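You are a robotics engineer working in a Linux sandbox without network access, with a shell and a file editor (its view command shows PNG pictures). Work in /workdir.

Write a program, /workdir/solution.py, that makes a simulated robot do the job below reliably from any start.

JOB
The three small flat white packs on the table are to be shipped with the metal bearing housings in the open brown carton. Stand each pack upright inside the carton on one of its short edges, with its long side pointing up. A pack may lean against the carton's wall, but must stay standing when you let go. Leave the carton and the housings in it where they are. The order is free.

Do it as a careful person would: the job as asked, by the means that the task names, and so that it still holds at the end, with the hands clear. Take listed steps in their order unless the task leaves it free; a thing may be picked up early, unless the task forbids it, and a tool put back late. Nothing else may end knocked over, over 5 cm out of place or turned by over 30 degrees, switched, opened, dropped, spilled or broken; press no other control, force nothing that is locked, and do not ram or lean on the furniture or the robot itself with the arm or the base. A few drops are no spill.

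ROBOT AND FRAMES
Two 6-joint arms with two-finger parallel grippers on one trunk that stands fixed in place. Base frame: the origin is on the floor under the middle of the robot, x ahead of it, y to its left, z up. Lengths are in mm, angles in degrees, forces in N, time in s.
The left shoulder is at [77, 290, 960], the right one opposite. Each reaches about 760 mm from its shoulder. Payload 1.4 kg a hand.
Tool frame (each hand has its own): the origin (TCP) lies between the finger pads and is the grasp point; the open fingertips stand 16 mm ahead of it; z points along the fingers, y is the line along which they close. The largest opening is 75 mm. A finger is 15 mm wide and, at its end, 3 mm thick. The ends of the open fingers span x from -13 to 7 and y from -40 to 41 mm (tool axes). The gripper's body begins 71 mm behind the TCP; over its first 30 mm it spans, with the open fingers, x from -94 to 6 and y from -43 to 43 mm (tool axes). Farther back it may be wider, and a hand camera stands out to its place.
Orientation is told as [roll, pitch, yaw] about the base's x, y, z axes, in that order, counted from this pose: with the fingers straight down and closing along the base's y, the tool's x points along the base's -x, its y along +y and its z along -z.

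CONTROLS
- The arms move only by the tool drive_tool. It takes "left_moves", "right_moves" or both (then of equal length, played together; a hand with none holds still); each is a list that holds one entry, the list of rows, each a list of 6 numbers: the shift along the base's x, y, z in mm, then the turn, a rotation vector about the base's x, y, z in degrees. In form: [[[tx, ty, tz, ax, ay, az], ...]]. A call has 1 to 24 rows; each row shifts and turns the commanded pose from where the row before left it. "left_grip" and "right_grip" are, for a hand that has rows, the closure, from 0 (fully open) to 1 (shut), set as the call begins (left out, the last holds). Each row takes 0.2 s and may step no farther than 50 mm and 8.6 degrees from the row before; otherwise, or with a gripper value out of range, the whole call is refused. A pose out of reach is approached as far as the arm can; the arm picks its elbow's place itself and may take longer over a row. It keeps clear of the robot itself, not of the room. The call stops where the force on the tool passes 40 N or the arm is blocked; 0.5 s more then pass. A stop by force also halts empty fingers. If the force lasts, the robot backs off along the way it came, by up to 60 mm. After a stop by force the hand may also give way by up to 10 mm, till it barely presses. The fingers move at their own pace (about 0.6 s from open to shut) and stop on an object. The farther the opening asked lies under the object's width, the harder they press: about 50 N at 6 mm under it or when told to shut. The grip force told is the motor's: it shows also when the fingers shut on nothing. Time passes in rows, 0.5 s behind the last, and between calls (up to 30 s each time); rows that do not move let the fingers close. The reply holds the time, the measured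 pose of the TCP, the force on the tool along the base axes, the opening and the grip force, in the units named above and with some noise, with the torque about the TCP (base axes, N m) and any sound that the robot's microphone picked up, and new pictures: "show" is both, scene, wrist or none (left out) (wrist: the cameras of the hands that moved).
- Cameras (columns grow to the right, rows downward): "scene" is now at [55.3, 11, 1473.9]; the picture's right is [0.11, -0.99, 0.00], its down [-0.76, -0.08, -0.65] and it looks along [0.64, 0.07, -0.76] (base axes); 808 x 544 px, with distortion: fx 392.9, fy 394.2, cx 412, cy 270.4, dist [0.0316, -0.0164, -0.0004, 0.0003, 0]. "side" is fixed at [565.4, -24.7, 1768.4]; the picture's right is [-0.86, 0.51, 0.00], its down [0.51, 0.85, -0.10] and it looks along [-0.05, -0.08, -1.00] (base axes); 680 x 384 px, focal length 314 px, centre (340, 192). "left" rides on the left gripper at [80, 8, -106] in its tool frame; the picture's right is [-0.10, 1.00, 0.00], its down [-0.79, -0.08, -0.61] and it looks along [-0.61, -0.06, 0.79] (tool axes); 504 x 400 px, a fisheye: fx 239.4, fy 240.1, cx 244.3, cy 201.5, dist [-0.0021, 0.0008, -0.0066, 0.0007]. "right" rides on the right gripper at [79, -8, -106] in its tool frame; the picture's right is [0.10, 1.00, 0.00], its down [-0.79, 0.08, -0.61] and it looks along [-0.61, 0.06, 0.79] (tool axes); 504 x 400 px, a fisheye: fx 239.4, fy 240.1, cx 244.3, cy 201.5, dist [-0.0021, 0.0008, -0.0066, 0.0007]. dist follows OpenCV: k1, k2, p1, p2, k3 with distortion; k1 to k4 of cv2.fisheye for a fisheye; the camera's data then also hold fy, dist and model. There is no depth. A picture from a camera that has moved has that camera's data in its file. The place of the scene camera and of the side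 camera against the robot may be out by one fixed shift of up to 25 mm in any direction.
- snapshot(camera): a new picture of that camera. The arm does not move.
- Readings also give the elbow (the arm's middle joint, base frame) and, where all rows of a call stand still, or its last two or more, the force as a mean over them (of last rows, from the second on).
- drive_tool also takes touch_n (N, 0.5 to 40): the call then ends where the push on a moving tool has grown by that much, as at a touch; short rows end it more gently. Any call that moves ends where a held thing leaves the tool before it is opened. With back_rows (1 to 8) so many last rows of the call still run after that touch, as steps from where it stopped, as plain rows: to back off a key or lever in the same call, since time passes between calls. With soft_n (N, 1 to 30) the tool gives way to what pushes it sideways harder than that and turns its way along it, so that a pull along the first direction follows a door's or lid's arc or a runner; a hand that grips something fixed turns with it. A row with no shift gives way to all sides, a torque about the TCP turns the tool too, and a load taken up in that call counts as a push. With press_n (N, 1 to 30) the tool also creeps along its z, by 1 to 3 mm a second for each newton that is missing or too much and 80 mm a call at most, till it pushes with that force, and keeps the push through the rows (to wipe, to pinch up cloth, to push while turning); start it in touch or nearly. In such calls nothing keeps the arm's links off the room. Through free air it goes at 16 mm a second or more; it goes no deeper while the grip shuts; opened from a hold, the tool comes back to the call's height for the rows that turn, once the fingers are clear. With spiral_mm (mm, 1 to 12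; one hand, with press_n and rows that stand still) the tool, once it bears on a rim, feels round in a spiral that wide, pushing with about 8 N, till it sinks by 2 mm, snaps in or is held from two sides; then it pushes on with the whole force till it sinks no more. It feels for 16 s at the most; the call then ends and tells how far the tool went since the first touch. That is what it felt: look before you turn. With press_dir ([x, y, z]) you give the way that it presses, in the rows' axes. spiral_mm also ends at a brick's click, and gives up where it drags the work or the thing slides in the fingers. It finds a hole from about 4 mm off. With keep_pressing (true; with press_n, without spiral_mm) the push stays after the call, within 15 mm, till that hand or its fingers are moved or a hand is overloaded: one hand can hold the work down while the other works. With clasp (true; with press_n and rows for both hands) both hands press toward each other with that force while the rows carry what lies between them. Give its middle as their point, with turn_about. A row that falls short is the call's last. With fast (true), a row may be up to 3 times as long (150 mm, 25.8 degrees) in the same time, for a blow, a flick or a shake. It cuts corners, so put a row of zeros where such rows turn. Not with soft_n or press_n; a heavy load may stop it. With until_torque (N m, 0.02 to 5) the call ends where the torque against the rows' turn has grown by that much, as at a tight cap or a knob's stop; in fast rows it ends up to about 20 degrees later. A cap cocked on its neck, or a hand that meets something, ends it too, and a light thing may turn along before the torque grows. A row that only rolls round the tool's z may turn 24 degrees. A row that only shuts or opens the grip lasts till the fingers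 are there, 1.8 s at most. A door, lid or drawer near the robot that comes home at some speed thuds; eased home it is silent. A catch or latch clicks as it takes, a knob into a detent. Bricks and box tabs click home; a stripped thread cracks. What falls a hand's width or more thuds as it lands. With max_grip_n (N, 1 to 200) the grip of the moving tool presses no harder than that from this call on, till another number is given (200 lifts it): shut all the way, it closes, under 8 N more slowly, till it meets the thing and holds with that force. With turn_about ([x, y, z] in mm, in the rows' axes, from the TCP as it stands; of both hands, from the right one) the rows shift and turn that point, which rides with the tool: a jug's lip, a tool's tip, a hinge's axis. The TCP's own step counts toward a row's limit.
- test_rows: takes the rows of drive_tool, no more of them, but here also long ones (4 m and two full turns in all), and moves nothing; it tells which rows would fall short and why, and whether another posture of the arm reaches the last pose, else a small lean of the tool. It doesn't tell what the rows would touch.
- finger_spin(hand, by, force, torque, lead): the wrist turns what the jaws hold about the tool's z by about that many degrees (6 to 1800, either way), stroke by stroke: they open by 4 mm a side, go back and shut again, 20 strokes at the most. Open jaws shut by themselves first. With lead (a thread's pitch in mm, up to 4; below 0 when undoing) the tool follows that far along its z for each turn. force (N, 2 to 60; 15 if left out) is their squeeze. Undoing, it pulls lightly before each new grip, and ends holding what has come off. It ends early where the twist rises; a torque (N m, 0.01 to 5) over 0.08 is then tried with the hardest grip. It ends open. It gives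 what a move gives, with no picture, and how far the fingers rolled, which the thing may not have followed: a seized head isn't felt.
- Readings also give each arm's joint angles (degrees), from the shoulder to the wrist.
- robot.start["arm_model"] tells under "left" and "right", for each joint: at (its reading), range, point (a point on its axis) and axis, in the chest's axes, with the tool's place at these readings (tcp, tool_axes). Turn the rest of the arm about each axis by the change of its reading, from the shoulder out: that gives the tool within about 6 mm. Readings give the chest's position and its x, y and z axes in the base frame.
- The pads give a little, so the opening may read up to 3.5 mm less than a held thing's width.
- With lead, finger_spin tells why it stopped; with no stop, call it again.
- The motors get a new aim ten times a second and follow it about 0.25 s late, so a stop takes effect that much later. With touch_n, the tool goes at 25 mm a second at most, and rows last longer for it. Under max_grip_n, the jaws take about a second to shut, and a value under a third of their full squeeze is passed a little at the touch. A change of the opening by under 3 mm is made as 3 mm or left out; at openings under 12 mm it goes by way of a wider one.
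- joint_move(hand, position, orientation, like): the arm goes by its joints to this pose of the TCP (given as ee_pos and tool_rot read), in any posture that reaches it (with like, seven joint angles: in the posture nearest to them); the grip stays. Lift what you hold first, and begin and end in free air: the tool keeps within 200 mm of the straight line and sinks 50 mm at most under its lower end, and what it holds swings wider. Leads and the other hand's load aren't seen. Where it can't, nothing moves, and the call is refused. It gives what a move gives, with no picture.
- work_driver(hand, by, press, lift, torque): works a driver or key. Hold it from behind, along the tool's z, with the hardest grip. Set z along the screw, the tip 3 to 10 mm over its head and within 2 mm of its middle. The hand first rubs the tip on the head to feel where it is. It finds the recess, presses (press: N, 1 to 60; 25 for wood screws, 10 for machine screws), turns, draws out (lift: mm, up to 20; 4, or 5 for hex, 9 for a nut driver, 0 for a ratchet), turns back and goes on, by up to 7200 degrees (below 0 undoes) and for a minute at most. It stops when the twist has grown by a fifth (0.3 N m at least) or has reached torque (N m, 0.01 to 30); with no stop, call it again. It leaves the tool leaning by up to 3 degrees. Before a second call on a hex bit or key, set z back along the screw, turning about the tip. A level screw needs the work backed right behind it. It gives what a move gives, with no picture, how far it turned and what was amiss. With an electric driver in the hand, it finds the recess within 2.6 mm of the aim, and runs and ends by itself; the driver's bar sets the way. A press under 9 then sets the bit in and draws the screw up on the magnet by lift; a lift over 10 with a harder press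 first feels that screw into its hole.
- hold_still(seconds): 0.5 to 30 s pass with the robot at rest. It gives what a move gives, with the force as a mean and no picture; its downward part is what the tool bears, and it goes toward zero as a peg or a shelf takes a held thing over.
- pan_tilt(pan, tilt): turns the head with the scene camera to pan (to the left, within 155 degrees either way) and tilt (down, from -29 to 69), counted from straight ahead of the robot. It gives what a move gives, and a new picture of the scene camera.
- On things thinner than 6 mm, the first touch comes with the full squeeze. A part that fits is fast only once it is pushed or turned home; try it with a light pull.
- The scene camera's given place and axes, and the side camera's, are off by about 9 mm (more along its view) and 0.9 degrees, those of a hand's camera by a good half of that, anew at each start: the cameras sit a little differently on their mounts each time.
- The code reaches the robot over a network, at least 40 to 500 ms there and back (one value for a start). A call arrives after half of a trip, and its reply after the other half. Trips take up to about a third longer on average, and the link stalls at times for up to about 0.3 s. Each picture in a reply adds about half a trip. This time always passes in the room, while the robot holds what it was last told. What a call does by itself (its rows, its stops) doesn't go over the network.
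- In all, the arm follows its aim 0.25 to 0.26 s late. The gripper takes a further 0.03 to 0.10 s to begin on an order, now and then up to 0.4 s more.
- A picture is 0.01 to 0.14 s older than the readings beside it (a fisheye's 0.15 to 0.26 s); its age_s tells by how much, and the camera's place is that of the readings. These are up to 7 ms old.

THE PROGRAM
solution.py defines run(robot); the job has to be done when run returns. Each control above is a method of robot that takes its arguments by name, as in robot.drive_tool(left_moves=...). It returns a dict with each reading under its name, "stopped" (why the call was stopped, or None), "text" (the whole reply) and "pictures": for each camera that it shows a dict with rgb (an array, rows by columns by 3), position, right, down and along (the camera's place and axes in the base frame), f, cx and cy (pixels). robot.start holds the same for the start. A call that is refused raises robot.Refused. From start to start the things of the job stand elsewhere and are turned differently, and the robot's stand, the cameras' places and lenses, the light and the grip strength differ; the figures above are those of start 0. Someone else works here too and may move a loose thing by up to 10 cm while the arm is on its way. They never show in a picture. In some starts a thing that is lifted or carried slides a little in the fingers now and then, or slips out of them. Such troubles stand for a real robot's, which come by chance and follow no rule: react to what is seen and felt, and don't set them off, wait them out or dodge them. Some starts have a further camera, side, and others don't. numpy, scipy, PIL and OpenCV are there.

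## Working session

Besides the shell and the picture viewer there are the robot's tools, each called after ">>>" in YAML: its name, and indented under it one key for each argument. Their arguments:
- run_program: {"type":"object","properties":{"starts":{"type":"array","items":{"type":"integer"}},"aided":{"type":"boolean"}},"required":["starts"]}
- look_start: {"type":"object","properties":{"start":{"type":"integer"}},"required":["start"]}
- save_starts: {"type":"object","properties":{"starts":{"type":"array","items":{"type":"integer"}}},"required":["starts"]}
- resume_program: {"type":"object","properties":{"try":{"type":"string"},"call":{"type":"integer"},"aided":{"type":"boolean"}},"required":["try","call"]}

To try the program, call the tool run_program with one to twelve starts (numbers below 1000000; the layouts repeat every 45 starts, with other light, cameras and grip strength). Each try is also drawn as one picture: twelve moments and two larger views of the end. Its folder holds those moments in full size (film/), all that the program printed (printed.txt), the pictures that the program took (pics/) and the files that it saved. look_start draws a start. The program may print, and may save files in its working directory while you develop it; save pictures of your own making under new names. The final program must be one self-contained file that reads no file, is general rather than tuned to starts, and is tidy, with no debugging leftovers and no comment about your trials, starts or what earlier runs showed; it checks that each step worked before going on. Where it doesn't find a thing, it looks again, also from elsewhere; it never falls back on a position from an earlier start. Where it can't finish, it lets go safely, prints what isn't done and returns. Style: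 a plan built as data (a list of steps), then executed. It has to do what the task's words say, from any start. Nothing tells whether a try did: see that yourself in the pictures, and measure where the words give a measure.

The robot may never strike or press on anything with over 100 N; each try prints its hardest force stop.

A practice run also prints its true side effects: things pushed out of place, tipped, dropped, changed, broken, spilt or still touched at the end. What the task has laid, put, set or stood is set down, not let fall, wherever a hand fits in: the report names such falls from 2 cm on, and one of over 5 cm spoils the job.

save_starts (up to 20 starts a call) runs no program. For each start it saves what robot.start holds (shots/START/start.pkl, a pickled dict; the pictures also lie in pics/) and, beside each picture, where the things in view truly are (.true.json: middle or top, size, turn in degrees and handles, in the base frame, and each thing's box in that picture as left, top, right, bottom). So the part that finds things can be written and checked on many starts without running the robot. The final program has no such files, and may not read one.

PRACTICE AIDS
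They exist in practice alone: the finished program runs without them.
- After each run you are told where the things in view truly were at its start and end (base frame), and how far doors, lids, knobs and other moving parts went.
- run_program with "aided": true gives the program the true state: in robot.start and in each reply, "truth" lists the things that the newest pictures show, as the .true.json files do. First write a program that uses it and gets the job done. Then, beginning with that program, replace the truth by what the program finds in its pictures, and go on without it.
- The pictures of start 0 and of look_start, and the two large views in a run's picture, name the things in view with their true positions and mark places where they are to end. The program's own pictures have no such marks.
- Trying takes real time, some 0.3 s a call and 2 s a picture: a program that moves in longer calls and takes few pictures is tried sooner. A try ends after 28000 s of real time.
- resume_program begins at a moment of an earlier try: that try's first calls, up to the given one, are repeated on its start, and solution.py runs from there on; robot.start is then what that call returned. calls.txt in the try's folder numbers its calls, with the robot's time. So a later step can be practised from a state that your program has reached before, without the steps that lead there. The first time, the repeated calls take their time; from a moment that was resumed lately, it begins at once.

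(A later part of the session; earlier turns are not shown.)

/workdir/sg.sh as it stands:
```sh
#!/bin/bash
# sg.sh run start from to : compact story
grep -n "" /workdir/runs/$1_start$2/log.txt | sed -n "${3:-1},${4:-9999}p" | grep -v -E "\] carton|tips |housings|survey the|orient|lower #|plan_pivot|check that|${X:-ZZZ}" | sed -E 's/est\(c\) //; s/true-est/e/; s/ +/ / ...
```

```bash
cd /workdir && sed -n 291,600p lib/i_*; cat lib/j_*
```

```text
        self.travel(arm, hover)
        self.belief.start("pack", [*place(self.lying[number])[:2], heading(self.lying[number])], [12, 12, 6])
        pack = self.sight_pack(arm, number, 110)
        arm.knows_tips = arm.knows_tips or see_fingertips(arm)
        return pack

    def sight_held(self, arm):
        """Measures the carton and, if it hangs in view, the pack in the fingers."""
        view = arm.look()
        if swing_of(arm.held) < 20:
            held = see_held(arm, view)
            arm.held = arm.held if held is None else held
            arm.loose = held is None or place(inv(held) @ PAD)[0] < 3 - PACK[0] / 2
            if arm.loose:
                raise Trouble("the pack does not hang in the fingers as it should")
        if not self.sight_carton(arm, view):
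            arm.fail("does not see the carton where it was")

    def line_up(self, arm, pose_of):
        """Goes to a pose that depends on where the carton and the held pack are, and measures both from there."""
        for _ in range(3):
            self.travel(arm, pose_of())
            self.sight_held(arm)
            if distance(arm.tool(), pose_of()) < 12:
                return
        arm.fail("cannot line up with the carton")

    def check(self, slot):
        """Makes sure that a pack stands upright in its slot, from up to three places."""
        arm, slot.found, slot.checked = self.arms[slot.hand], False, False
        arm.lost, self.sightings, tried = place(self.carton), [], []
        self.make_way(arm)
        arm.open_to(75)
        arm.look()
        for _ in range(3):
            pack = standing_pose(self.carton, slot)
            view = self.look_into_carton(arm, carry(pack, box_corners([15, 30, 8]) + [-20, 0, 0]), tried, pack[:3, 2])
            tried.append(arm.tool())
            seen = see_standing(view, self.carton, slot)
            if seen:
                break
        else:
            pack, score = self.best_stray(place(pack), 25)
            seen = score > 2.5 and as_standing(self.carton, pack)
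        if not seen:
            raise Trouble("no pack is seen standing where it was put")
        slot.wall, slot.along, slot.out = seen
        slot.found, slot.checked, arm.lost = True, True, None

    # ---- handling

    def drag(self, taker, number):
        """Draws a pack over the table to where an arm can grip it."""
        plan = plan_drag(taker, self.pressers(taker), self.lying[number], self.blocks(number), self.table)
        if not plan:
            raise Trouble("there is no way to draw the pack nearer")
        arm = plan.arm
        self.make_way(arm)
        arm.open_to(75)
        goal = place(self.lying[number]) + plan.move
        expected = self.lying[number]
        pack = self.approach(arm, number, drag_way(arm, expected, plan.move, plan.press)[0])
        if distance(pack, expected) > 30:
            raise Trouble("the pack has been moved")
        arm.open_to(0)
        way = drag_way(arm, pack, goal - place(pack), plan.press)
        arm.way_out = [way[0]]
        for up in (22, 3):
            arm.glide(shift(up * Z) @ way[1])
            arm.settle(shift(up * Z) @ way[1], 2)
        depth = np.clip(0.6 * plan.press.tilt - 2, 12, 27)
        pressing = shift(-depth * (Z + 0.6 * way[1][:3, 2] * [1, 1, 0])) @ way[1:-1]
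        arm.glide(pressing[0], pace=0.1)
        arm.way_out = [way[-1]]
        arm.glide(*pressing[1:], pace=0.14)
        self.lying[number] = shift(goal - place(pack)) @ pack
        self.back_out(arm)
        arm.open_to(75)
        self.belief.start("pack", [*place(self.lying[number])[:2], heading(pack)], [12, 12, 6])
        self.sight_pack(arm, number, 45)

    def pressers(self, taker):
        return taker, self.arms[OTHER[taker.hand]]

    def grip(self, arm, number):
        """Takes a pack across its width, near one end, and lifts it."""
        self.make_way(arm)
        arm.open_to(75)
        for attempt in range(4):
            plan = plan_grip(arm, self.lying[number], self.blocks(number))
            if not plan:
                self.mistake(arm, number, "has no way to grip the pack")
            hover = grip_way(self.lying[number], plan)[0]
            if attempt and row_share(step_between(arm.tool(), hover)) < 1.0:
                break
            self.approach(arm, number, hover)
        arm.way_out = [hover]
        arm.open_to(TAKE)
        for stage in (1, 2):
            pose = grip_way(self.lying[number], plan)[stage]
            arm.glide(pose)
            arm.settle(pose, 3)
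            self.sight_pack(arm, number, 20)
        pack = self.lying[number]
        pose = grip_way(pack, plan)[-1]
        arm.glide(shift(1.5 * Z) @ pose, pace=0.25)
        if arm.settle(pose) > 5:
            self.mistake(arm, number, "does not get down to the pack", pose)
        arm.squeeze = LIGHT_GRIP
        arm.drive([], rest=8, grip=1)
        if not arm.grips(np.eye(4)):
            arm.open_to(TAKE)
            self.mistake(arm, number, "missed the pack")
        held = inv(arm.tool()) @ pack @ turn(Z, plan.end)
        arm.held, arm.squeeze = put(held_at(swing_of(held)), np.eye(4), shift(place(held) * [1, 0, 1])), FIRM_GRIP
        arm.loose = False
        del self.lying[number]
        arm.way_out = [shift(30 * Z) @ pose]
        self.back_out(arm)

    def lay_down(self, arm, taker, number):
        """Lays the held pack on the table where an arm can grip it well."""
        plan = plan_handover(arm, taker, self.blocks(), self.table)
        if not plan:
            raise Trouble("there is no place to lay the pack down")
        way = lay_way(arm.held, plan.pack)
        self.travel(arm, way[0])
        arm.way_out, arm.squeeze = way[:1], LIGHT_GRIP
        arm.glide(*way[1:], pace=0.25)
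        if arm.settle(way[-1], 2) > 10 and place(arm.tool())[2] - place(way[-1])[2] > 18:
            arm.fail("cannot get the pack down to the table")
        arm.open_to(75)
        self.lying[number] = plan.pack
        arm.way_out = way_to(way[-1])[2::-1]
        self.back_out(arm)

    def pivot(self, arm, swing):
        """Turns the held pack between the pads, against the carton's outside, till it hangs as the slot needs."""
        for aim in (swing - 4, swing - 10, swing - 14, None):
            if swing_of(arm.held) < swing + 3:
                return
            if aim is None:
                arm.fail("cannot turn the pack between its pads")
            plan = plan_pivot(arm, self.carton, arm.held, aim, self.beside_carton(), self.table)
            if not plan:
                raise Trouble("there is no place to turn the pack upright")
            self.line_up(arm, lambda: pivot_way(self.carton, arm.held, aim, plan)[-1])
            way = pivot_way(self.carton, arm.held, aim, plan)
            self.travel(arm, way[0])
            arm.way_out, arm.squeeze = way[-2:], LIGHT_GRIP
            for poses in (way[1:3], way[3:5], way[5:7]):
                arm.glide(*poses, pace=0.4)
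                arm.settle(poses[-1], 3)
            arm.held, arm.squeeze = swung(arm.held, swing_of(arm.held) - aim), FIRM_GRIP
            self.back_out(arm)
            self.sight_held(arm)

    def lower(self, arm, slot):
        """Lets the pack down along the wall into the gap beside the housings, and lets go once it is down."""
        self.line_up(arm, lambda: slot_way(arm, self.carton, slot, arm.held)[0])
        if swing_of(arm.held) > slot_swing(slot) + 5:
            raise Trouble("the pack has turned in the fingers")
        way = slot_way(arm, self.carton, slot, arm.held)
        arm.settle(way[0], 3)
        arm.way_out = way[2::-1]
        arm.glide(*way[1:4], pace=0.4)
        if arm.settle(way[3], 2) > 7:
            arm.fail("is held up on its way into the carton")
        see_carton(arm, arm.look())
        arm.held, arm.squeeze = swung(arm.held, min(swing_of(arm.held) - slot_swing(slot), 0)), LIGHT_GRIP
        way = slot_way(arm, self.carton, slot, arm.held)
        arm.way_out = way[3::-1]
        for pose, tries, leeway in zip(way[4:8], (2, 2, 2, 1), (6, 6, 6, 10)):
            arm.glide(pose, pace=0.2)
            arm.settle(pose, 1.5, tries)
            if place(arm.tool())[2] - place(pose)[2] > leeway:
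                arm.fail("cannot get the pack down to the carton's floor")
        arm.open_to(LET_GO)
        slot.out, slot.found, slot.checked = 4.0, True, False
        self.standing.append(slot)
        arm.way_out = [way[1], way[0]]
        arm.glide(way[8], pace=0.15)
        self.back_out(arm)

    def walls_at(self, pack):
        return walls_of(self.carton) if in_carton(self.carton, place(pack)) else [carton_block(self.carton)]

    def around_stray(self):
        """The height at which a stray pack is in free air, and what a hand has to keep off below that."""
        blocks = self.beside_carton(STRAY) + [TABLE_BLOCK] + self.walls_at(self.stray)
        if not in_carton(self.carton, place(self.stray)):
            return self.stray[2, 3] + 75, blocks
        standing = [pack_block(pack) for pack in self.standing_poses()]
        return RIM + 30, blocks + standing + housing_blocks(self.carton, self.housing_places())

    def fishing_plan(self, arm, move=0 * X):
        """How an arm can grip the stray pack, once that has been drawn along by `move`."""
        top, blocks = self.around_stray()
        plan = plan_fishing(arm, shift(move) @ self.stray, top, blocks, self.walls_at(self.stray))
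        if plan:
            plan.way = fishing_way(arm, self.stray, top, plan)
        return plan

    def fish(self, arm):
        """Grips a stray pack and lifts it clear."""
        self.make_way(arm)
        arm.open_to(75)
        self.travel(arm, self.fishing_plan(arm).way[0])
        self.add_sighting(arm)
        self.stray = self.best_stray(place(self.stray), 6)[0]
        plan = self.fishing_plan(arm)
        if not plan:
            arm.fail("has no way to grip the fallen pack")
        self.travel(arm, plan.way[0])
        arm.open_to(plan.opening)
        for start, end in ((0, 3), (3, 6), (6, 7)):
            arm.way_out = plan.way[start::-1]
            arm.glide(*plan.way[start + 1:end + 1], pace=0.25)
            if arm.settle(plan.way[end], 1.5) > 7:
                arm.fail("does not get down to the fallen pack", plan.way[end])
        arm.squeeze = FIRM_GRIP
        arm.drive([], rest=8, grip=1)
        plan.twist = plan.lean = 0
        held = inv(fishing_grip(plan)) @ turn(X, plan.face % 180)
        if not arm.grips(held):
            arm.open_to(plan.opening)
            arm.fail("missed the fallen pack")
        self.stray, arm.lost, arm.held, arm.loose = None, None, held, True
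        self.keep_likeliest(list(self.lying.values()))
        self.back_out(arm)

    def nudge(self, arm, way):
        """Draws a stray pack that cannot be gripped into the open."""
        self.make_way(arm)
        self.travel(arm, way[0])
        arm.open_to(0)
        arm.way_out = way[2::-1]
        arm.glide(*way[1:4], pace=0.3)
        if arm.settle(way[3], 2) > 8:
            arm.fail("does not get down to the fallen pack", way[3])
        arm.way_out = way[6:]
        arm.glide(*shift(-14 * Z) @ way[4:6], pace=0.1)
        self.back_out(arm)
        middle, self.stray = place(self.stray), None
        self.search_at(arm, middle)
        stuck = self.stray is not None and distance(self.stray, shift(middle)) < 8
        self.vain_moves = self.vain_moves + [unit(place(way[5]) - place(way[4]))] if stuck else []

    def confirm_slot(self, slot):
        if not slots_fit(self.arms, self.carton, choices(**{name: [value] for name, value in vars(slot).items()
                                                             if name != "cost"}), self.standing_poses()).all():
            raise Trouble("a pack stands too near the place that was meant for the next one")

    def standing_poses(self):
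        return [standing_pose(self.carton, slot, slot.out) for slot in self.standing]


# ----------------------------------------------------------------------------- the plan

Step = collections.namedtuple("Step", "what action arguments")
HANDOVER, NO_WAY = 22.0, 100.0           # costs
ROUNDS = 20


def grip_step(job, arm, number):
    return Step(f"grip the pack with the {arm.hand} hand", job.grip, (arm, number))


def handover_steps(job, giver, taker, number):
    return [Step(f"lay the pack down for the {taker.hand} hand", job.lay_down, (giver, taker, number)),
            grip_step(job, taker, number)]


def check_step(job, slot):
    return Step("check that the pack stands", job.check, (slot,))


def routes(job, number, gone):
    """For each hand, what it costs to get a pack well into it once the packs `gone` are away, and the steps."""
    if number == IN_HAND:
        arm = job.loaded()
        found = {hand: (HANDOVER, handover_steps(job, arm, taker, number)) for hand, taker in job.arms.items()}
        if not arm.loose and (swing_of(arm.held) < 0
                              or plan_pivot(arm, job.carton, arm.held, -20, job.beside_carton(), job.table)):
            found[arm.hand] = (0.0, [])
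        return found
    found, pack, blocks = {hand: [] for hand in SIDE}, job.lying[number], job.blocks(number, *gone)
    for hand, arm in job.arms.items():
        grip, steps = plan_grip(arm, pack, blocks), [grip_step(job, arm, number)]
        cost = grip.cost if grip else NO_WAY
        drag = cost > 9 and plan_drag(arm, job.pressers(arm), pack, blocks, job.table)
        if drag and drag.cost < cost:
            cost, grip, steps = drag.cost, drag.grip, [Step("draw the pack nearer", job.drag, (arm, number))] + steps
        for taker in job.arms.values():
            if taker is arm and grip and grip.tilt >= LEAST_TILT:
                found[hand].append((cost, steps))
            else:
                found[taker.hand].append((cost + HANDOVER * (taker is not arm),
                                          steps + handover_steps(job, arm, taker, number)))
    return {hand: min(ways, key=lambda way: way[0]) for hand, ways in found.items()}


def open_slots(job):
    """The places at which either hand can still stand a pack; tight ones cost more."""
    left, right = (vars(find_slots(arm, job.carton, job.press)) for arm in job.arms.values())
    slots = Choices(**{name: np.concatenate([left[name], right[name]]) for name in left})
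    slots.cost = slots.cost + (20 - slot_gap(slots, job.housings)) ** 2 + 2 * (slots.wall % 2 == 0)
    packs = job.standing_poses() + ([] if job.stray is None else [job.stray])
    return slots[slots_fit(job.arms, job.carton, slots, packs).all(0)]


def plan_looking(job):
    survey = Step("survey the table", job.survey, ())
    orient = [Step(f"orient the {hand} arm", job.orient, (arm,)) for hand, arm in job.arms.items() if not arm.oriented]
    return [Step("look for a pack that was lost over the carton", job.search_lost, ()), survey, *orient,
            *([survey] if orient else []), Step("look for hidden packs", job.search, ())]


def stray_moves(job):
    """Moves that may bring the stray pack to where it can be gripped, the most promising first.

    A pack that leans on a housing with its foot in the gap is not drawn farther that way, as it would wedge."""
    def cost_after(move):
        plans = [job.fishing_plan(arm, move) for arm in job.arms.values()]
        return (min((plan.cost for plan in plans if plan), default=NO_WAY) + np.linalg.norm(move) / 15
                + NO_WAY * sum(vain @ unit(move) > 0.8 for vain in job.vain_moves)
                + distance(shift(move) @ pack, job.carton) / (20 if in_carton(job.carton, place(pack)) else -20))

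    pack, flat = job.stray, lies_flat(job.stray)
    first, lean = unit(pack[:3, 0 if flat else 2] * (X + Y)), -pack[:3, 2] * pack[2, 2] * (pack[2, 3] < TABLE + 34)
    moves = [length * carry(turn(Z, angle), [first])[0]
             for angle, length in (itertools.product(range(0, 360, 45), (28, 55)) if flat else zip(range(0, 360, 90), [28] * 4))]
    walls = job.walls_at(pack)
    return sorted((move for move in moves if lean @ unit(move) < 0.25
                   and pack_room(shift(np.outer((0.3, 0.6, 1), move)) @ pack, walls).min() > min(pack_room(pack, walls), 0) - 3),
                  key=cost_after)[:4]


def plan_recovery(job):
    """The step that picks up a pack which has fallen badly, or that draws it to where it can be picked up."""
    if job.stray is None or job.loaded() or job.tries_left["fishing"] <= 0:
        return []
    job.tries_left["fishing"] -= 1
    grips = [(plan.cost, hand) for hand, arm in job.arms.items() if (plan := job.fishing_plan(arm))]
    fishing = [Step("pick up the fallen pack", job.fish, (job.arms[hand],)) for _, hand in sorted(grips)[:1]]
    if grips and min(grips)[0] < HANDOVER:
        return fishing
    top, blocks = job.around_stray()
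    for move in stray_moves(job):
        nudges = [(plan, arm) for arm in job.arms.values() if (plan := plan_nudge(arm, job.stray, move, top, blocks))]
        if nudges:
            plan, arm = min(nudges, key=lambda nudge: nudge[0].cost)
            return [Step("draw the fallen pack into the open", job.nudge, (arm, nudge_way(job.stray, move, top, plan)))]
    return fishing


def plan_packing(job):
    """The steps that stand the packs which are left, in the order and at the places that are easiest."""
    first = (IN_HAND,) if job.loaded() else ()
    if not first and not job.lying:
        return [check_step(job, slot) for slot in job.standing]
    route = functools.cache(lambda number, gone: routes(job, number, gone))
    orders = {order: [route(number, frozenset(order[:n])) for n, number in enumerate(order)]
              for order in (first + rest for rest in itertools.permutations(job.lying))}
    slots = open_slots(job)
    order, slots = assign(slots, slots_fit(job.arms, job.carton, slots, standing_pose(job.carton, slots)),
                          {order: [[way[hand][0] for hand in SIDE] for way in ways] for order, ways in orders.items()})
    if not order:
        raise Trouble("there is no place left in the carton that a hand can reach")
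    plan = []
    for way, slot in zip(orders[order], slots):
        arm = job.arms[slot.hand]
        plan += [Step("confirm that the next place is free", job.confirm_slot, (slot,)), *way[slot.hand][1],
                 Step("turn the pack upright", job.pivot, (arm, slot_swing(slot))),
                 Step("stand the pack in the carton", job.lower, (arm, slot)), check_step(job, slot)]
    return plan + [check_step(job, slot) for slot in job.standing + slots[:-1]]


def plan_closing(job):
    """Lays down a pack that is still held, and takes both hands clear."""
    arm = job.loaded()
    plan = [Step("back out", job.back_out, (arm,)), Step("lay the pack down", job.lay_down, (arm, arm, IN_HAND))]
    return (plan if arm else []) + [Step(f"park the {hand} arm", job.park, (arm,)) for hand, arm in job.arms.items()]


def execute(plan):
    for step in plan:
        print(step.what)
        step.action(*step.arguments)


def attempt(job, *planners):
    """Makes and executes the plans in turn, and tells whether all their steps have worked."""
    try:
        for planner in planners:
            execute(planner(job))
    except (Trouble, ValueError, IndexError, cv2.error) as trouble:
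        print("trouble:", trouble)
        return False
    return True


def run(robot):
    job = Job(robot)
    for _ in range(ROUNDS):
        worked = attempt(job, plan_looking, *[plan_recovery] * 3, plan_packing)
        if worked and (job.upright() >= PACKS or min(job.tries_left.values()) <= 0):
            break
    for _ in range(3):
        if attempt(job, plan_closing):
            break
    if job.upright() < PACKS:
        print(f"not done: {PACKS - job.upright()} of the {PACKS} packs could not be seen standing upright in the carton")
```

```bash
cd /workdir && cat exp/k2.py; W=170 ./sg.sh 043 148 1 140
```

```text
import pickle,sys,traceback,builtins
np.set_printoptions(precision=1,suppress=True,linewidth=200)
LOG=[]; OUT=[]; JOB=[]
def print(*a,**k):
    if a[0]=='trouble:' and not isinstance(a[1],Trouble): OUT.append(traceback.format_exc()); a=('trouble: EXC',a[1])
    OUT.append(' '.join(str(x) for x in a))
class Spy:
    def __init__(s,robot): s.r=robot; s.start=robot.start; s.shot=None; s.t=0; s.n=0; s.truth={}
    def __getattr__(s,n):
        f=getattr(s.r,n)
        if n=='Refused': return f
        def g(**k):
            r=f(**k); s.n+=1; s.t=r.get('time_s',s.t)
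            if r.get('pictures'):
                s.shot=r
                for t in r.get('truth') or []:
                    if t['name']=='open carton': s.truth['c']=t
            if n in ('drive_tool','joint_move'):
                odd=[l for l in r['text'].split('\n') if not l.startswith(('left_','right_','time_s','chest','head pan')) and 'allow a turn' not in l and l.strip()]
                odd=[l for l in odd if 'so far' not in l]
                if odd:
                    h='left' if 'left_moves' in k or k.get('hand')=='left' else 'right'; print('    TEXT',s.n,' | '.join(odd)[:120],r[h+'_ee_pos'],r[h+'_tool_rot'],r[h+'_contact_force'])
            return r
        return g
def true_carton(robot):
    c=robot.truth['c']; Ct=on_table(*c['centre'][:2],c['yaw'])
    return Ct@turn(Z,180) if abs((heading(JOB[0].carton)-c['yaw']+180)%360-180)>90 else Ct
def truth_text(robot,pose):
    ps=[t for t in (robot.shot.get('truth') or []) if t['name']=='blister pack']
    e=place(inv(JOB[0].carton)@pose); s=f" est(c) {e}"
    if not ps or 'c' not in robot.truth: return s
    p=min(ps,key=lambda t:np.linalg.norm(np.array(t['centre'])-place(pose))); t=place(inv(true_carton(robot))@shift(p['centre']))
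    return s+f" true-est {t-e} tilt {p['tilt']}"
def wrap(name,after):
    f=globals()[name]
    def g(*a,**k):
        r=f(*a,**k); after(r,*a); return r
    globals()[name]=g
def entry(eye,tag):
    j=JOB[0]; B=j.belief
    e=dict(tag=tag,pic=eye.robot.shot['pictures'][getattr(eye,'hand','scene')],truth=eye.robot.shot.get('truth'),cam=eye.camera(),carton=j.carton if 'carton' in B.slots else None,standing=[inv(j.carton)@p for p in j.standing_poses()],step=STEP[0])
    if hasattr(eye,'hand'): e.update(tool=eye.tool(),opening=eye.opening,mount=eye.mount(),held=eye.held,hand=eye.hand)
    if LOG and LOG[-1]['pic'] is e['pic']: e['tag']=LOG[-1]['tag']+' '+tag if tag not in LOG[-1]['tag'] else LOG[-1]['tag']; LOG[-1]={**LOG[-1],**e}
    else: LOG.append(e)
    return LOG[-1]
def a_carton(r,eye,view,*a):
    entry(eye,'c'); s=f"  [{len(LOG)-1}] carton {r:.2f} {a or ''} {eye.belief.of('carton')}"
    if getattr(eye,'held',None) is not None: s+=f" swing {swing_of(eye.held):.1f} pinch {place(inv(eye.held)@PAD)}"+truth_text(eye.robot,eye.tool()@eye.held)
    print(s)
def a_pack(r,arm,view,*a):
    e=entry(arm,'p'); e['pack']=pack_pose(arm.belief); print(f"  [{len(LOG)-1}] pack {r:.0f} {'F'*bool(arm.flipped)} {arm.belief.of('pack')}"+truth_text(arm.robot,e['pack']))
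HELD=[]
def a_held(r,arm,view,*a):
    entry(arm,'h'); HELD.append(f"{SC[0]:.2f}")
SC=[0]
wrap('search',lambda r,*a:SC.__setitem__(0,r[1]))
wrap('see_standing',lambda r,view,carton,slot:print(f"  standing {SC[0]:.2f}",np.array(r or 0,float),truth_text(JOB[0].head.robot,standing_pose(carton,slot))))
wrap('see_carton',a_carton); wrap('see_pack',a_pack); wrap('see_held',a_held)
_sh=Job.sight_held
def sight_held(s,arm):
    b=swing_of(arm.held); HELD.clear(); r=_sh(s,arm); OUT[-1]+=f" (was {b:.0f}; {' '.join(HELD)})"; return r
Job.sight_held=sight_held
wrap('see_fingertips',lambda r,arm:print('  tips',r,arm.belief.of(arm.errors[3])))
wrap('find_housings',lambda r,*a:print('  housings',[tuple(int(v) for v in x) for x in r]))
def a_stray(r,views,*a):
    print(f"  stray {r[1]:.1f} n{len(views)} tilt {np.degrees(np.arccos(abs(r[0][2,2]))):.0f} up {np.degrees(np.arccos(abs(r[0][2,0]))):.0f}",truth_text(JOB[0].head.robot,r[0])); LOG[-1]['stray']=r[0]
wrap('find_stray',a_stray)
_fp=Job.fishing_plan
def fishing_plan(s,arm,*a):
    r=_fp(s,arm,*a)
    if not a: print('   fishing',arm.hand,r and short(types.SimpleNamespace(**{k:v for k,v in vars(r).items() if k!='way'})))
    return r
Job.fishing_plan=fishing_plan
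def short(r): return r and ' '.join(f"{k}={round(float(v),1) if isinstance(v,(int,float,np.number)) else '('+short(v)+')' if isinstance(v,types.SimpleNamespace) else place(v) if np.ndim(v)==2 else getattr(v,'hand',v)}" for k,v in vars(r).items() if k!='grip')
wrap('plan_nudge',lambda r,arm,p,m,*a:print('   nudge',arm.hand,m,short(r)))
for nm in ('plan_pivot','plan_handover','plan_drag'): wrap(nm,lambda r,*a,nm=nm:STEP[0]!='plan' and print('  ',nm,short(r)))
_settle=Arm.settle
def settle(s,pose,*a,**k):
    n=s.robot.n; r=_settle(s,pose,*a,**k); fn=sys._getframe(1).f_code.co_name
    if fn in ('lower','fish','nudge') or r>6: print(f"    {fn} #{s.robot.n} n{s.robot.n-n} off {step_between(pose,s.tool())[:3]} F {s.force} w {s.opening} q {s.reply[s.hand+'_joint angles'][3]:.0f}")
    return r
Arm.settle=settle
_drive=Arm.drive
def drive(s,*a,**k):
    _drive(s,*a,**k)
    ps=[t['centre'] for t in s.reply.get('truth') or [] if t['name']=='blister pack']
    if s.held is not None and ps and 'c' in s.robot.truth:
        e=place(true_carton(s.robot)@inv(JOB[0].carton)@s.tool()@s.held); d=min((np.array(p)-e for p in ps),key=np.linalg.norm)
        if 16<np.linalg.norm(d)<80: print(f"    DRIFT #{s.robot.n} {sys._getframe(2).f_code.co_name} {d} q3 {s.reply[s.hand+'_joint angles'][3]}")
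Arm.drive=drive
STEP=['']
def execute(plan):
    for step in plan:
        STEP[0]=step.action.__name__
        if STEP[0] not in ('confirm_slot','park','search_lost','search'): print(f"#{JOB[0].head.robot.n} t{JOB[0].head.robot.t}",step.what,*[short(a) if hasattr(a,'cost') else getattr(a,'hand',a) for a in step.arguments if not isinstance(a,list)])
        step.action(*step.arguments)
    STEP[0]='plan'
_init=Job.__init__
def init(s,robot): JOB.append(s); _init(s,robot)
Job.__init__=init
_run=run
def run(robot):
    spy=Spy(robot)
    try: _run(spy)
    except Exception: print(traceback.format_exc()); print('trouble: CRASH')
    finally:
        if 'truth' in robot.start:
            spy.pan_tilt(pan=0,tilt=52); seen={}
            for l in LOG[-8:]+[dict(truth=spy.shot.get('truth'))]:
                for t in l['truth'] or []:
                    if t['name']=='blister pack' and l.get('held') is None: seen[tuple(t['centre'])]=t
            print('done',[f"{place(inv(true_carton(spy))@shift(c)).round()} {t['tilt']}" for c,t in seen.items() if abs(place(inv(true_carton(spy))@shift(c))[1])<72 and abs(place(inv(true_carton(spy))@shift(c))[0])<112])
        pickle.dump(LOG[:110],open('log.pkl','wb')); open('log.txt','w').write('\n'.join(OUT)+'\n')
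        builtins.print('\n'.join(l[:130] for l in OUT if l.lower().startswith(('trouble','not done','done'))))
17:#29 grip pack right 0
18: [9] pack 1 [412 -133 120] [150 -221 8 ] e [3 7 0 ] tilt 0
19: [10] pack 1 [413 -133 120] [149 -221 8 ] e [3 6 0 ] tilt 0
20: [11] pack 1 [413 -133 120 ] [149 -220 8 ] e [3 5 0 ] tilt 0
21:#40 turn pack upright right -29
23: TEXT 41 stopped in row 6 (right hand): held thing left tool; commanded pose is now measured one [406.2, -91.6, 894] [1.5, -32.9, -55] [1.8, 1.0, 0]
24:trouble: pack slipped out of fingers
27:#44 grip pack right 0
28: [13] pack 1 [373 -116 111] [132 -260 8] e [-3 1 0 ] tilt 0
29: [14] pack 1 [372 -118 110] [132 -260 8 ] e [-4 2 0 ] tilt 0
30: [15] pack 1 [371 -117 110] [131 -261 8 ] e [-3 2 0 ] tilt 0
31:#58 turn pack upright right -29
34: DRIFT #68 pivot [-22 4 -18] q3 73.1
35: DRIFT #69 settle [-23 5 -18] q3 72.8
36: DRIFT #70 settle [-23 5 -19 ] q3 72.6
37: DRIFT #71 settle [-23 5 -18] q3 72.9
39:#73 stand pack in carton right cost=48 wall=2 along=-18 tip=-24 lean=18
50: standing 0.99 [2 -18 1] [97 18 38] e [4 1 0 ] tilt 90
51:#99 grip pack left 1
52: [21] pack 1 [553 313 96] [-306 -82 8 ] e [0 -2 0 ] tilt 0
54: [22] pack 1 [552 318 96] [-310 -83 8 ] e [4 -1 0 ] tilt 0
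55: [23] pack 1 [552 317 96] [-309 -83 8 ] e [4 -1 0 ] tilt 0
56:#120 turn pack upright left -34
59: pivot #128 n3 off [-12 6 -3] F [4 -2 0] w 49 q 60
60: DRIFT #131 back_out [29 0 11 ] q3 72.9
61:trouble: pack does not hang in fingers as it should
63: DRIFT #133 travel [-0 -38 15] q3 53
65: DRIFT #135 travel [-8 -31 -12] q3 90.8
67: DRIFT #138 travel [27 8 4] q3 77.6
69:#139 lay pack down for right hand left right 3
70: plan_handover cost=0 pack=[460 -60 758]
71: DRIFT #140 travel [27 -0 21] q3 76.9
72: DRIFT #141 lay_down [28 0 23] q3 93.8
73: DRIFT #142 settle [27 -0 24] q3 93.6
74: DRIFT #143 settle [27 0 24] q3 93.7
75: DRIFT #144 settle [28 0 24] q3 93.7
76: lay_down #144 n3 off [3 -0 5] F [-2 1 4] w 49 q 94
77:#146 grip pack right 3
78: [29] pack 1 [463 -57 -0] [114 -181 8 ] e [2 6 0 ] tilt 0
79: [30] pack 1 [463 -58 -0] [115 -180 8 ] e [1 5 0 ] tilt 0
80: [31] pack 1 [463 -58 -0] [115 -180 8 ] e [1 6 0 ] tilt 0
81:#160 turn pack upright right -46
84: pivot #171 n3 off [-12 0 -7] F [-3 -1 -0] w 49 q 68
85: DRIFT #172 pivot [-19 11 -22] q3 77.8
86: DRIFT #173 settle [-21 12 -22] q3 78.2
87: DRIFT #174 settle [-21 12 -23] q3 78.1
88: DRIFT #175 settle [-21 13 -22] q3 77.9
90:#177 stand pack in carton right cost=51 wall=1 along=-42 tip=12 lean=30
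101: standing 1.00 [1 -38 3] [42 -57 38] e [-3 -2 0 ] tilt 90
102:#202 draw pack nearer left 2
103: plan_drag cost=9 move=[0 60 0] arm=left press=(cost=6 aside=-15 tilt=43 roll=75 spot=0.0)
104: [37] pack 1 [702 170 18] [-161 0 8 ] e [-4 -7 0 ] tilt 0
105: [38] pack 1 [699 243 17] [-231 -18 8 ] e [-3 -9 0 ] tilt 0
106:#216 grip pack left 2
107: [39] pack 1 [694 246 17] [-233 -24 8 ] e [-2 -3 0 ] tilt 0
108: [40] pack 1 [693 246 17] [-233 -24 8 ] e [-2 -3 0 ] tilt 0
109: [41] pack 1 [694 247 17] [-233 -23 8 ] e [-2 -3 0 ] tilt 0
110:#235 turn pack upright left -50
113: DRIFT #242 pivot [-15 2 -20] q3 73.7
114: pivot #245 n3 off [-9 3 -5] F [2 0 1] w 49 q 72
115: DRIFT #250 back_out [23 -3 10] q3 92.6
116:trouble: pack does not hang in fingers as it should
118: DRIFT #252 travel [-20 -27 7] q3 52
120: DRIFT #254 travel [22 -12 7] q3 45.2
122: DRIFT #257 travel [-0 -28 -9] q3 105.2
124: DRIFT #259 travel [-6 -28 -14] q3 60.5
126:trouble: there is no place left in carton that a hand can reach
128: DRIFT #261 travel [13 -22 1] q3 49.6
129: DRIFT #262 settle [13 -22 2] q3 49.9
131: DRIFT #265 travel [25 10 2] q3 33.5
133:trouble: there is no place left in carton that a hand can reach
135: DRIFT #268 travel [10 -30 10] q3 46.3
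136: DRIFT #269 settle [11 -29 10] q3 48.3
138: DRIFT #271 travel [-6 -30 -7] q3 68.4
139: DRIFT #272 settle [-6 -29 -6] q3 68.2
140: DRIFT #273 settle [-6 -32 -7] q3 67.5
```

```bash
cd /workdir && sed -n '1,16p;31,38p;56,69p;81,90p;102,128p' runs/043_start148/log.txt | sed -E 's/ +/ /g' | cut -c1-210; ls runs/043_start148 runs/043_start148/film
```

```text
#0 t0 survey the table
 [0] carton 0.95 (14,) [637.5 24.4 -88.7]
#2 t2.1 orient the left arm left
 tips False [0. 0. 0. 0. 0. 0.]
 [1] carton 0.00 (70,) [637.5 24.4 -88.7]
 [2] carton 0.00 (70,) [637.5 24.4 -88.7]
 [3] carton 0.93 (70,) [650.5 32.8 -89.2]
 [4] carton 0.92 (25,) [648.3 29.8 -89.1]
 [5] carton 0.89 [645.7 30. -89. ]
 housings [(-69, -25), (-63, 26), (-3, 27), (3, -28), (65, -30), (66, 30)]
#17 t25.2 orient the right arm right
 tips True [ 0.3 -2.5 -7.3 0.1 0. 0.1]
 [6] carton 0.94 (70,) [634.8 16.8 -90. ]
 [7] carton 0.95 (25,) [634.8 16.6 -90. ]
#27 t40.9 survey the table
 [8] carton 0.95 [634.7 17. -89.9]
#58 t113.9 turn the pack upright right -29
 plan_pivot cost=4.9 wall=1.0 along=-72.0 tip=12.0 tilt=8.0 extra=0.0
 [16] carton 0.97 [632.8 15. -90. ] swing 50.0 pinch [-20. 0. 2.8] est(c) [ 87.5 -79.7 173.6] true-est [-0.8 2.2 -2.6] tilt 16 (was 50; )
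 DRIFT #68 pivot [-22.2 4.2 -18.8] q3 73.1
 DRIFT #69 settle [-23.8 5.2 -18.3] q3 72.8
 DRIFT #70 settle [-23.7 5.7 -19. ] q3 72.6
 DRIFT #71 settle [-23.7 5. -18.1] q3 72.9
 [17] carton 0.99 [632.9 14.5 -90. ] swing -30.7 pinch [-23.6 0. 5.4] est(c) [ 82.2 -106.1 160.1] true-est [0. 1.7 0.9] tilt 87 (was -33; 1.61)
#120 t207.2 turn the pack upright left -34
 plan_pivot cost=13.0 wall=1.0 along=72.0 tip=0.0 tilt=8.0 extra=0.0
 [24] carton 0.89 [633.2 6.7 -90.4] swing 62.1 pinch [-19.2 0. 5.1] est(c) [-75.1 -76.6 182.3] true-est [ 0.9 4.9 -5.3] tilt 3 (was 62; )
 pivot #128 n3 off [-12.3 6.7 -3.6] F [ 4.3 -2.7 0.5] w 49.6 q 60
 DRIFT #131 back_out [29.2 0.7 11. ] q3 72.9
trouble: the pack does not hang in the fingers as it should
#132 t228.4 survey the table
 DRIFT #133 travel [ -0.5 -38.9 15.7] q3 53.0
 [26] carton 1.00 (110,) [ 665.1 14.4 -102.9] swing -38.0 pinch [-19.2 0. 5.1] est(c) [ 69.7 -111.6 218.1] true-est [ 4.5 27.1 14.9] tilt 15
 DRIFT #135 travel [ -8.7 -31.9 -12.2] q3 90.8
 [27] carton 0.00 (25,) [ 665.1 14.4 -102.9] swing -38.0 pinch [-19.2 0. 5.1] est(c) [ -54.1 -182.5 162.2] true-est [ 33. -1.9 -12.2] tilt 52
 DRIFT #138 travel [27.1 8.8 4.2] q3 77.6
 [28] carton 0.92 (25,) [ 665.3 13.1 -103.1] swing -38.0 pinch [-19.2 0. 5.1] est(c) [ 0.3 -102.6 206.6] true-est [-12.5 25.4 4.4] tilt 32
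#139 t245.3 lay the pack down for the right hand left right 3
#160 t283.8 turn the pack upright right -46
 plan_pivot cost=6.8 wall=1.0 along=0.0 tip=24.0 tilt=16.0 extra=0.0
 [32] carton 0.99 [ 665.4 12.9 -103.1] swing 46.2 pinch [-19.3 0. 2.1] est(c) [ 34. -82.2 174.9] true-est [ 1. 3.7 -0.9] tilt 24 (was 46; )
 pivot #171 n3 off [-12.7 0.5 -7.2] F [-3.6 -1.3 -0.2] w 49.6 q 68
 DRIFT #172 pivot [-19.9 11.9 -22.8] q3 77.8
 DRIFT #173 settle [-21.3 12.1 -22.8] q3 78.2
 DRIFT #174 settle [-21.7 12.9 -23.1] q3 78.1
 DRIFT #175 settle [-21.8 13.1 -22.3] q3 77.9
 [33] carton 0.99 [ 665.6 12.9 -103.1] swing -49.0 pinch [-23.6 0. 3.4] est(c) [ 21.3 -104.7 152.9] true-est [ 1.6 -2.9 0.1] tilt 88 (was -50; 1.56)
#177 t307.6 stand the pack in the carton right cost=51.6 wall=1.0 along=-42.0 tip=12.0 lean=30.0 rest=16.0 drop=35.0 arch=10.0 slope=0.0 inward=14.0 hand=right
#202 t342.9 draw the pack nearer left 2
 plan_drag cost=9.0 move=[ 0. 60. 0.] arm=left press=(cost=6.4 aside=-15.0 tilt=43.0 roll=75.0 spot=0.0)
 [37] pack 1 [702. 170.8 18.1] est(c) [-161.3 0.6 8. ] true-est [-4.9 -7.3 0. ] tilt 0
 [38] pack 1 [699.3 243.8 17.3] est(c) [-231.8 -18.5 8. ] true-est [-3.6 -9. 0. ] tilt 0
#216 t368.6 grip the pack with the left hand left 2
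 [39] pack 1 [694. 246.6 17.4] est(c) [-233.4 -24.4 8. ] true-est [-2.1 -3.1 0. ] tilt 0
 [40] pack 1 [693.8 246.9 17.6] est(c) [-233.2 -24.2 8. ] true-est [-2.2 -3.4 0. ] tilt 0
 [41] pack 1 [694.1 247.3 17.8] est(c) [-233.4 -23.7 8. ] true-est [-2. -3.8 0. ] tilt 0
#235 t393.4 turn the pack upright left -50
 plan_pivot cost=8.9 wall=1.0 along=72.0 tip=-12.0 tilt=16.0 extra=0.0
 [42] carton 0.93 [ 665.1 13.6 -103.1] swing 45.4 pinch [-16.3 0. 5.4] est(c) [-89.7 -84.1 177.8] true-est [ 0.6 2.8 -1.8] tilt 14 (was 45; )
 DRIFT #242 pivot [-15.3 2.6 -20.3] q3 73.7
 pivot #245 n3 off [-9.5 3. -5.5] F [2.2 0.4 1.1] w 49.6 q 72
 DRIFT #250 back_out [23.1 -3.8 10.1] q3 92.6
trouble: the pack does not hang in the fingers as it should
#251 t417.4 survey the table
 DRIFT #252 travel [-20.2 -27.6 7.1] q3 52.0
 [44] carton 0.91 (110,) [ 701.8 13.4 -117.8] swing -54.0 pinch [-16.3 0. 5.4] est(c) [ 28.1 -103.3 219.1] true-est [-1.6 26.2 6.9] tilt 4
 DRIFT #254 travel [ 22.7 -12. 7.1] q3 45.2
 [45] carton 0.00 (25,) [ 701.8 13.4 -117.8] swing -54.0 pinch [-16.3 0. 5.4] est(c) [ -73.6 -106.8 220.9] true-est [ 0.8 25.6 7.1] tilt 4
 DRIFT #257 travel [ -0.9 -28.6 -9.8] q3 105.2
 [46] carton 0.00 (25,) [ 701.8 13.4 -117.8] swing -54.0 pinch [-16.3 0. 5.4] est(c) [ -8.8 -159. 153.8] true-est [26.1 11.7 -9.8] tilt 67
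 DRIFT #259 travel [ -6.7 -28.2 -14.3] q3 60.5
 [47] carton 0.84 (25,) [ 702.8 15.2 -117.8] swing -54.0 pinch [-16.3 0. 5.4] est(c) [ -2.8 -228.4 205.9] true-est [ 24.7 5.4 -13.9] tilt 53
trouble: there is no place left in the carton that a hand can reach
#260 t432.4 survey the table
 DRIFT #261 travel [ 13.7 -22.5 1.6] q3 49.6
runs/043_start148:
calls.txt
film
film.png
log.pkl
log.txt
pics
printed.txt
solution.py

runs/043_start148/film:
00_0s.png
01_20s.png
02_59s.png
03_79s.png
04_126s.png
05_161s.png
06_226s.png
07_287s.png
08_397s.png
09_492s.png
10_642s.png
11_673s.png
```

```bash
cd /workdir && sed -n '120,132p' runs/043_start148/calls.txt | cut -c1-250; grep -n -E "carton [01]|^#|trouble|pivot" runs/043_start193/log.txt | grep -v DRIFT | sed -E 's/ +/ /g; s/est\(c\) //; s/true-est/e/' | cut -c1-170 | sed -n 8,75p
```

```text
120 207.2 s drive_tool
121 212.6 s drive_tool
122 212.7 s snapshot
123 216.1 s drive_tool
124 218.0 s drive_tool
125 220.3 s drive_tool
126 221.4 s drive_tool
127 222.5 s drive_tool
128 223.6 s drive_tool
129 225.7 s drive_tool
130 226.8 s drive_tool
131 228.4 s drive_tool
132 228.5 s snapshot
11: [4] carton 0.94 (70,) [629.6 13.2 -90. ]
12: [5] carton 0.90 (25,) [629.6 12.8 -90. ]
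13:#22 t33.2 survey the table
14: [6] carton 0.94 [629.6 12.9 -89.9]
15:#24 t37.3 grip the pack with the right hand right 0
19:#38 t66.6 turn the pack upright right -40
20: plan_pivot cost=9.9 wall=1.0 along=0.0 tip=12.0 tilt=16.0 extra=0.0
21: [10] carton 0.99 [630.5 12.8 -89.8] swing 54.0 pinch [-19.6 0. 2.2] [ 14. -83. 183.2] e [-0.4 4.8 -1.2] tilt 13 (was 54; )
22: pivot #49 n3 off [-15.5 -2.4 -3.8] F [-4. -0.3 -2.8] w 49.9 q 67
24:trouble: the pack does not hang in the fingers as it should
25:#55 t88.8 survey the table
28: [12] carton 1.00 (110,) [678.3 11.1 -88.9] swing -44.0 pinch [-19.6 0. 2.2] [ -16.7 -153.6 199.5] e [ 5.2 22.9 4.5] tilt 41
30: [13] carton 0.85 (25,) [677.4 11.3 -89. ] swing -44.0 pinch [-19.6 0. 2.2] [ 72.5 -105.6 203. ] e [ 5.6 21.8 4. ] tilt 41
31:#60 t93.9 lay the pack down for the left hand right left 3
38:#67 t111.8 grip the pack with the left hand left 3
43:#85 t135.6 turn the pack upright left -50
44: plan_pivot cost=6.5 wall=1.0 along=72.0 tip=-12.0 tilt=16.0 extra=0.0
45: [17] carton 0.91 [680.8 6.7 -89.3] swing 45.9 pinch [-18.2 0. 2.2] [-93.3 -88.5 183.6] e [ 0.4 4.7 -0.6] tilt 15 (was 46; )
46: pivot #97 n3 off [-7.3 1.8 -2.9] F [-3.8 0.7 0.2] w 49.9 q 74
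51: [18] carton 0.91 [680.7 7.7 -89.2] swing -49.0 pinch [-23.6 0.6 7.6] [ -80.3 -108.7 158.3] e [-0.6 0.5 0.7] tilt 87 (was -54; 1.45)
52:#103 t159.0 stand the pack in the carton left cost=48.5 wall=1.0 along=48.0 tip=-6.0 lean=34.0 rest=16.0 drop=35.0 arch=10.0 slope=0.0 inward=14.0 hand=left
53: [19] carton 0.70 [681.2 6.7 -89.4] swing -49.0 pinch [-24. 0. 8.] [-54.2 -45.1 168.2] e [-1.5 -2. -4.2] tilt 98 (was -49; 1.45)
57:trouble: the left hand is held up on its way into the carton
59:#111 t171.9 survey the table
60: [20] carton 0.92 (110,) [677.7 13.2 -89.2] swing -49.0 pinch [-24. 0. 8.] [-72.9 -58.1 260. ] e [-0.2 1.6 -1. ] tilt 95
61: [21] carton 0.98 (25,) [680. 11.8 -89.2] swing -49.0 pinch [-24. 0. 8.] [ -9.1 -103.1 201.2] e [-2.3 5.4 0.8] tilt 83
62:#117 t186.2 turn the pack upright left -57
63: plan_pivot cost=0.7 wall=1.0 along=-24.0 tip=0.0 tilt=56.0 extra=0.0
64: [22] carton 0.97 [680.4 11.3 -89.1] swing -39.4 pinch [-23.4 1.2 3.6] [ 21.8 -90.8 164.1] e [-1. -2. -0.1] tilt 68 (was -49; 1.49)
65:trouble: the pack does not hang in the fingers as it should
66:#130 t205.7 survey the table
67: [24] carton 0.99 (110,) [680.9 10.7 -89.4] swing -61.0 pinch [-23.4 1.2 3.6] [ 23.7 -109.8 199.7] e [-1.6 -3. 0.3] tilt 106
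68: [25] carton 0.93 (25,) [679.6 12.2 -89.4] swing -61.0 pinch [-23.4 1.2 3.6] [-75.3 -62.2 263.2] e [-6. -3. 2.8] tilt 109
69:#137 t217.7 lay the pack down for the left hand left left 3
72:trouble: the left hand cannot get the pack down to the table
73:#143 t237.4 survey the table
74: [26] carton 0.99 (110,) [680.9 10.3 -89.3] swing -61.0 pinch [-23.4 1.2 3.6] [ -11.8 -105.3 206.3] e [-2.1 -4.3 2.7] tilt 104
75: [27] carton 0.91 (25,) [679. 11.8 -89.6] swing -61.0 pinch [-23.4 1.2 3.6] [-123.3 -153.4 200.3] e [-4.1 -1.2 8.7] tilt 148
76:#152 t252.6 lay the pack down for the left hand left left 3
79:trouble: the left hand cannot get the pack down to the table
80:#158 t270.4 survey the table
81: [28] carton 1.00 (110,) [680.7 12.1 -89.4] swing -61.0 pinch [-23.4 1.2 3.6] [ -11.1 -104.8 203.7] e [-1.9 -9.8 9.3] tilt 114
82: [29] carton 0.90 (25,) [679.7 13.5 -89.5] swing -61.0 pinch [-23.4 1.2 3.6] [-123.6 -154.3 201.9] e [-4. -3.3 14.1] tilt 156
83:#165 t286.8 lay the pack down for the left hand left left 3
90:trouble: the left hand cannot get the pack down to the table
92:#171 t304.7 survey the table
94: [30] carton 1.00 (110,) [680.9 12.9 -89.3] swing -61.0 pinch [-23.4 1.2 3.6] [ -10.6 -102.8 204.1] e [ -3.5 -14.8 12.9] tilt 126
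97: [31] carton 0.91 (25,) [679.3 13. -89.5] swing -61.0 pinch [-23.4 1.2 3.6] [-124. -156. 198.3] e [-4.7 -5.6 20.7] tilt 164
98:#177 t318.9 lay the pack down for the left hand left left 3
102:#181 t338.3 grip the pack with the left hand left 3
104:trouble: the left hand does not see the pack where it was
105:#183 t339.4 survey the table
106: [33] carton 0.87 [679.4 12.3 -89.5]
107:#185 t343.1 grip the pack with the left hand left 0
112:#201 t372.9 turn the pack upright left -57
113: plan_pivot cost=9.1 wall=1.0 along=72.0 tip=-12.0 tilt=16.0 extra=0.0
114: [37] carton 0.90 [679.6 11.9 -89.4] swing 46.1 pinch [-17.4 0. 4.3] [-90. -82.1 181.9] e [0.2 2.2 0.1] tilt 160 (was 46; )
115: pivot #213 n3 off [-12.7 2.9 -10.1] F [-2.8 1.1 -2.4] w 49.2 q 80
117:trouble: the pack does not hang in the fingers as it should
118:#217 t395.0 survey the table
121: [39] carton 0.99 (110,) [697.9 17. -96.3] swing -61.0 pinch [-17.4 0. 4.3] [ 39.8 -119.9 201.5] e [-12.6 26.9 6.5] tilt 148
127: [40] carton 0.82 (25,) [698.4 17. -96.5] swing -61.0 pinch [-17.4 0. 4.3] [ 42. -124.1 272.6] e [-12.3 26.3 5.4] tilt 148
128:trouble: there is no place left in the carton that a hand can reach
129:#227 t406.4 survey the table
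133: [41] carton 1.00 (110,) [697.4 15.5 -96.4] swing -61.0 pinch [-17.4 0. 4.3] [ -0.3 -99.4 213.8] e [-16.1 23.7 10.2] tilt 156
136: [42] carton 0.81 (25,) [698. 16.9 -96.6] swing -61.0 pinch [-17.4 0. 4.3] [ -89.5 -149.7 169. ] e [ 23.6 -3.6 -10. ] tilt 131
137:trouble: there is no place left in the carton that a hand can reach
138:#235 t424.0 survey the table
```

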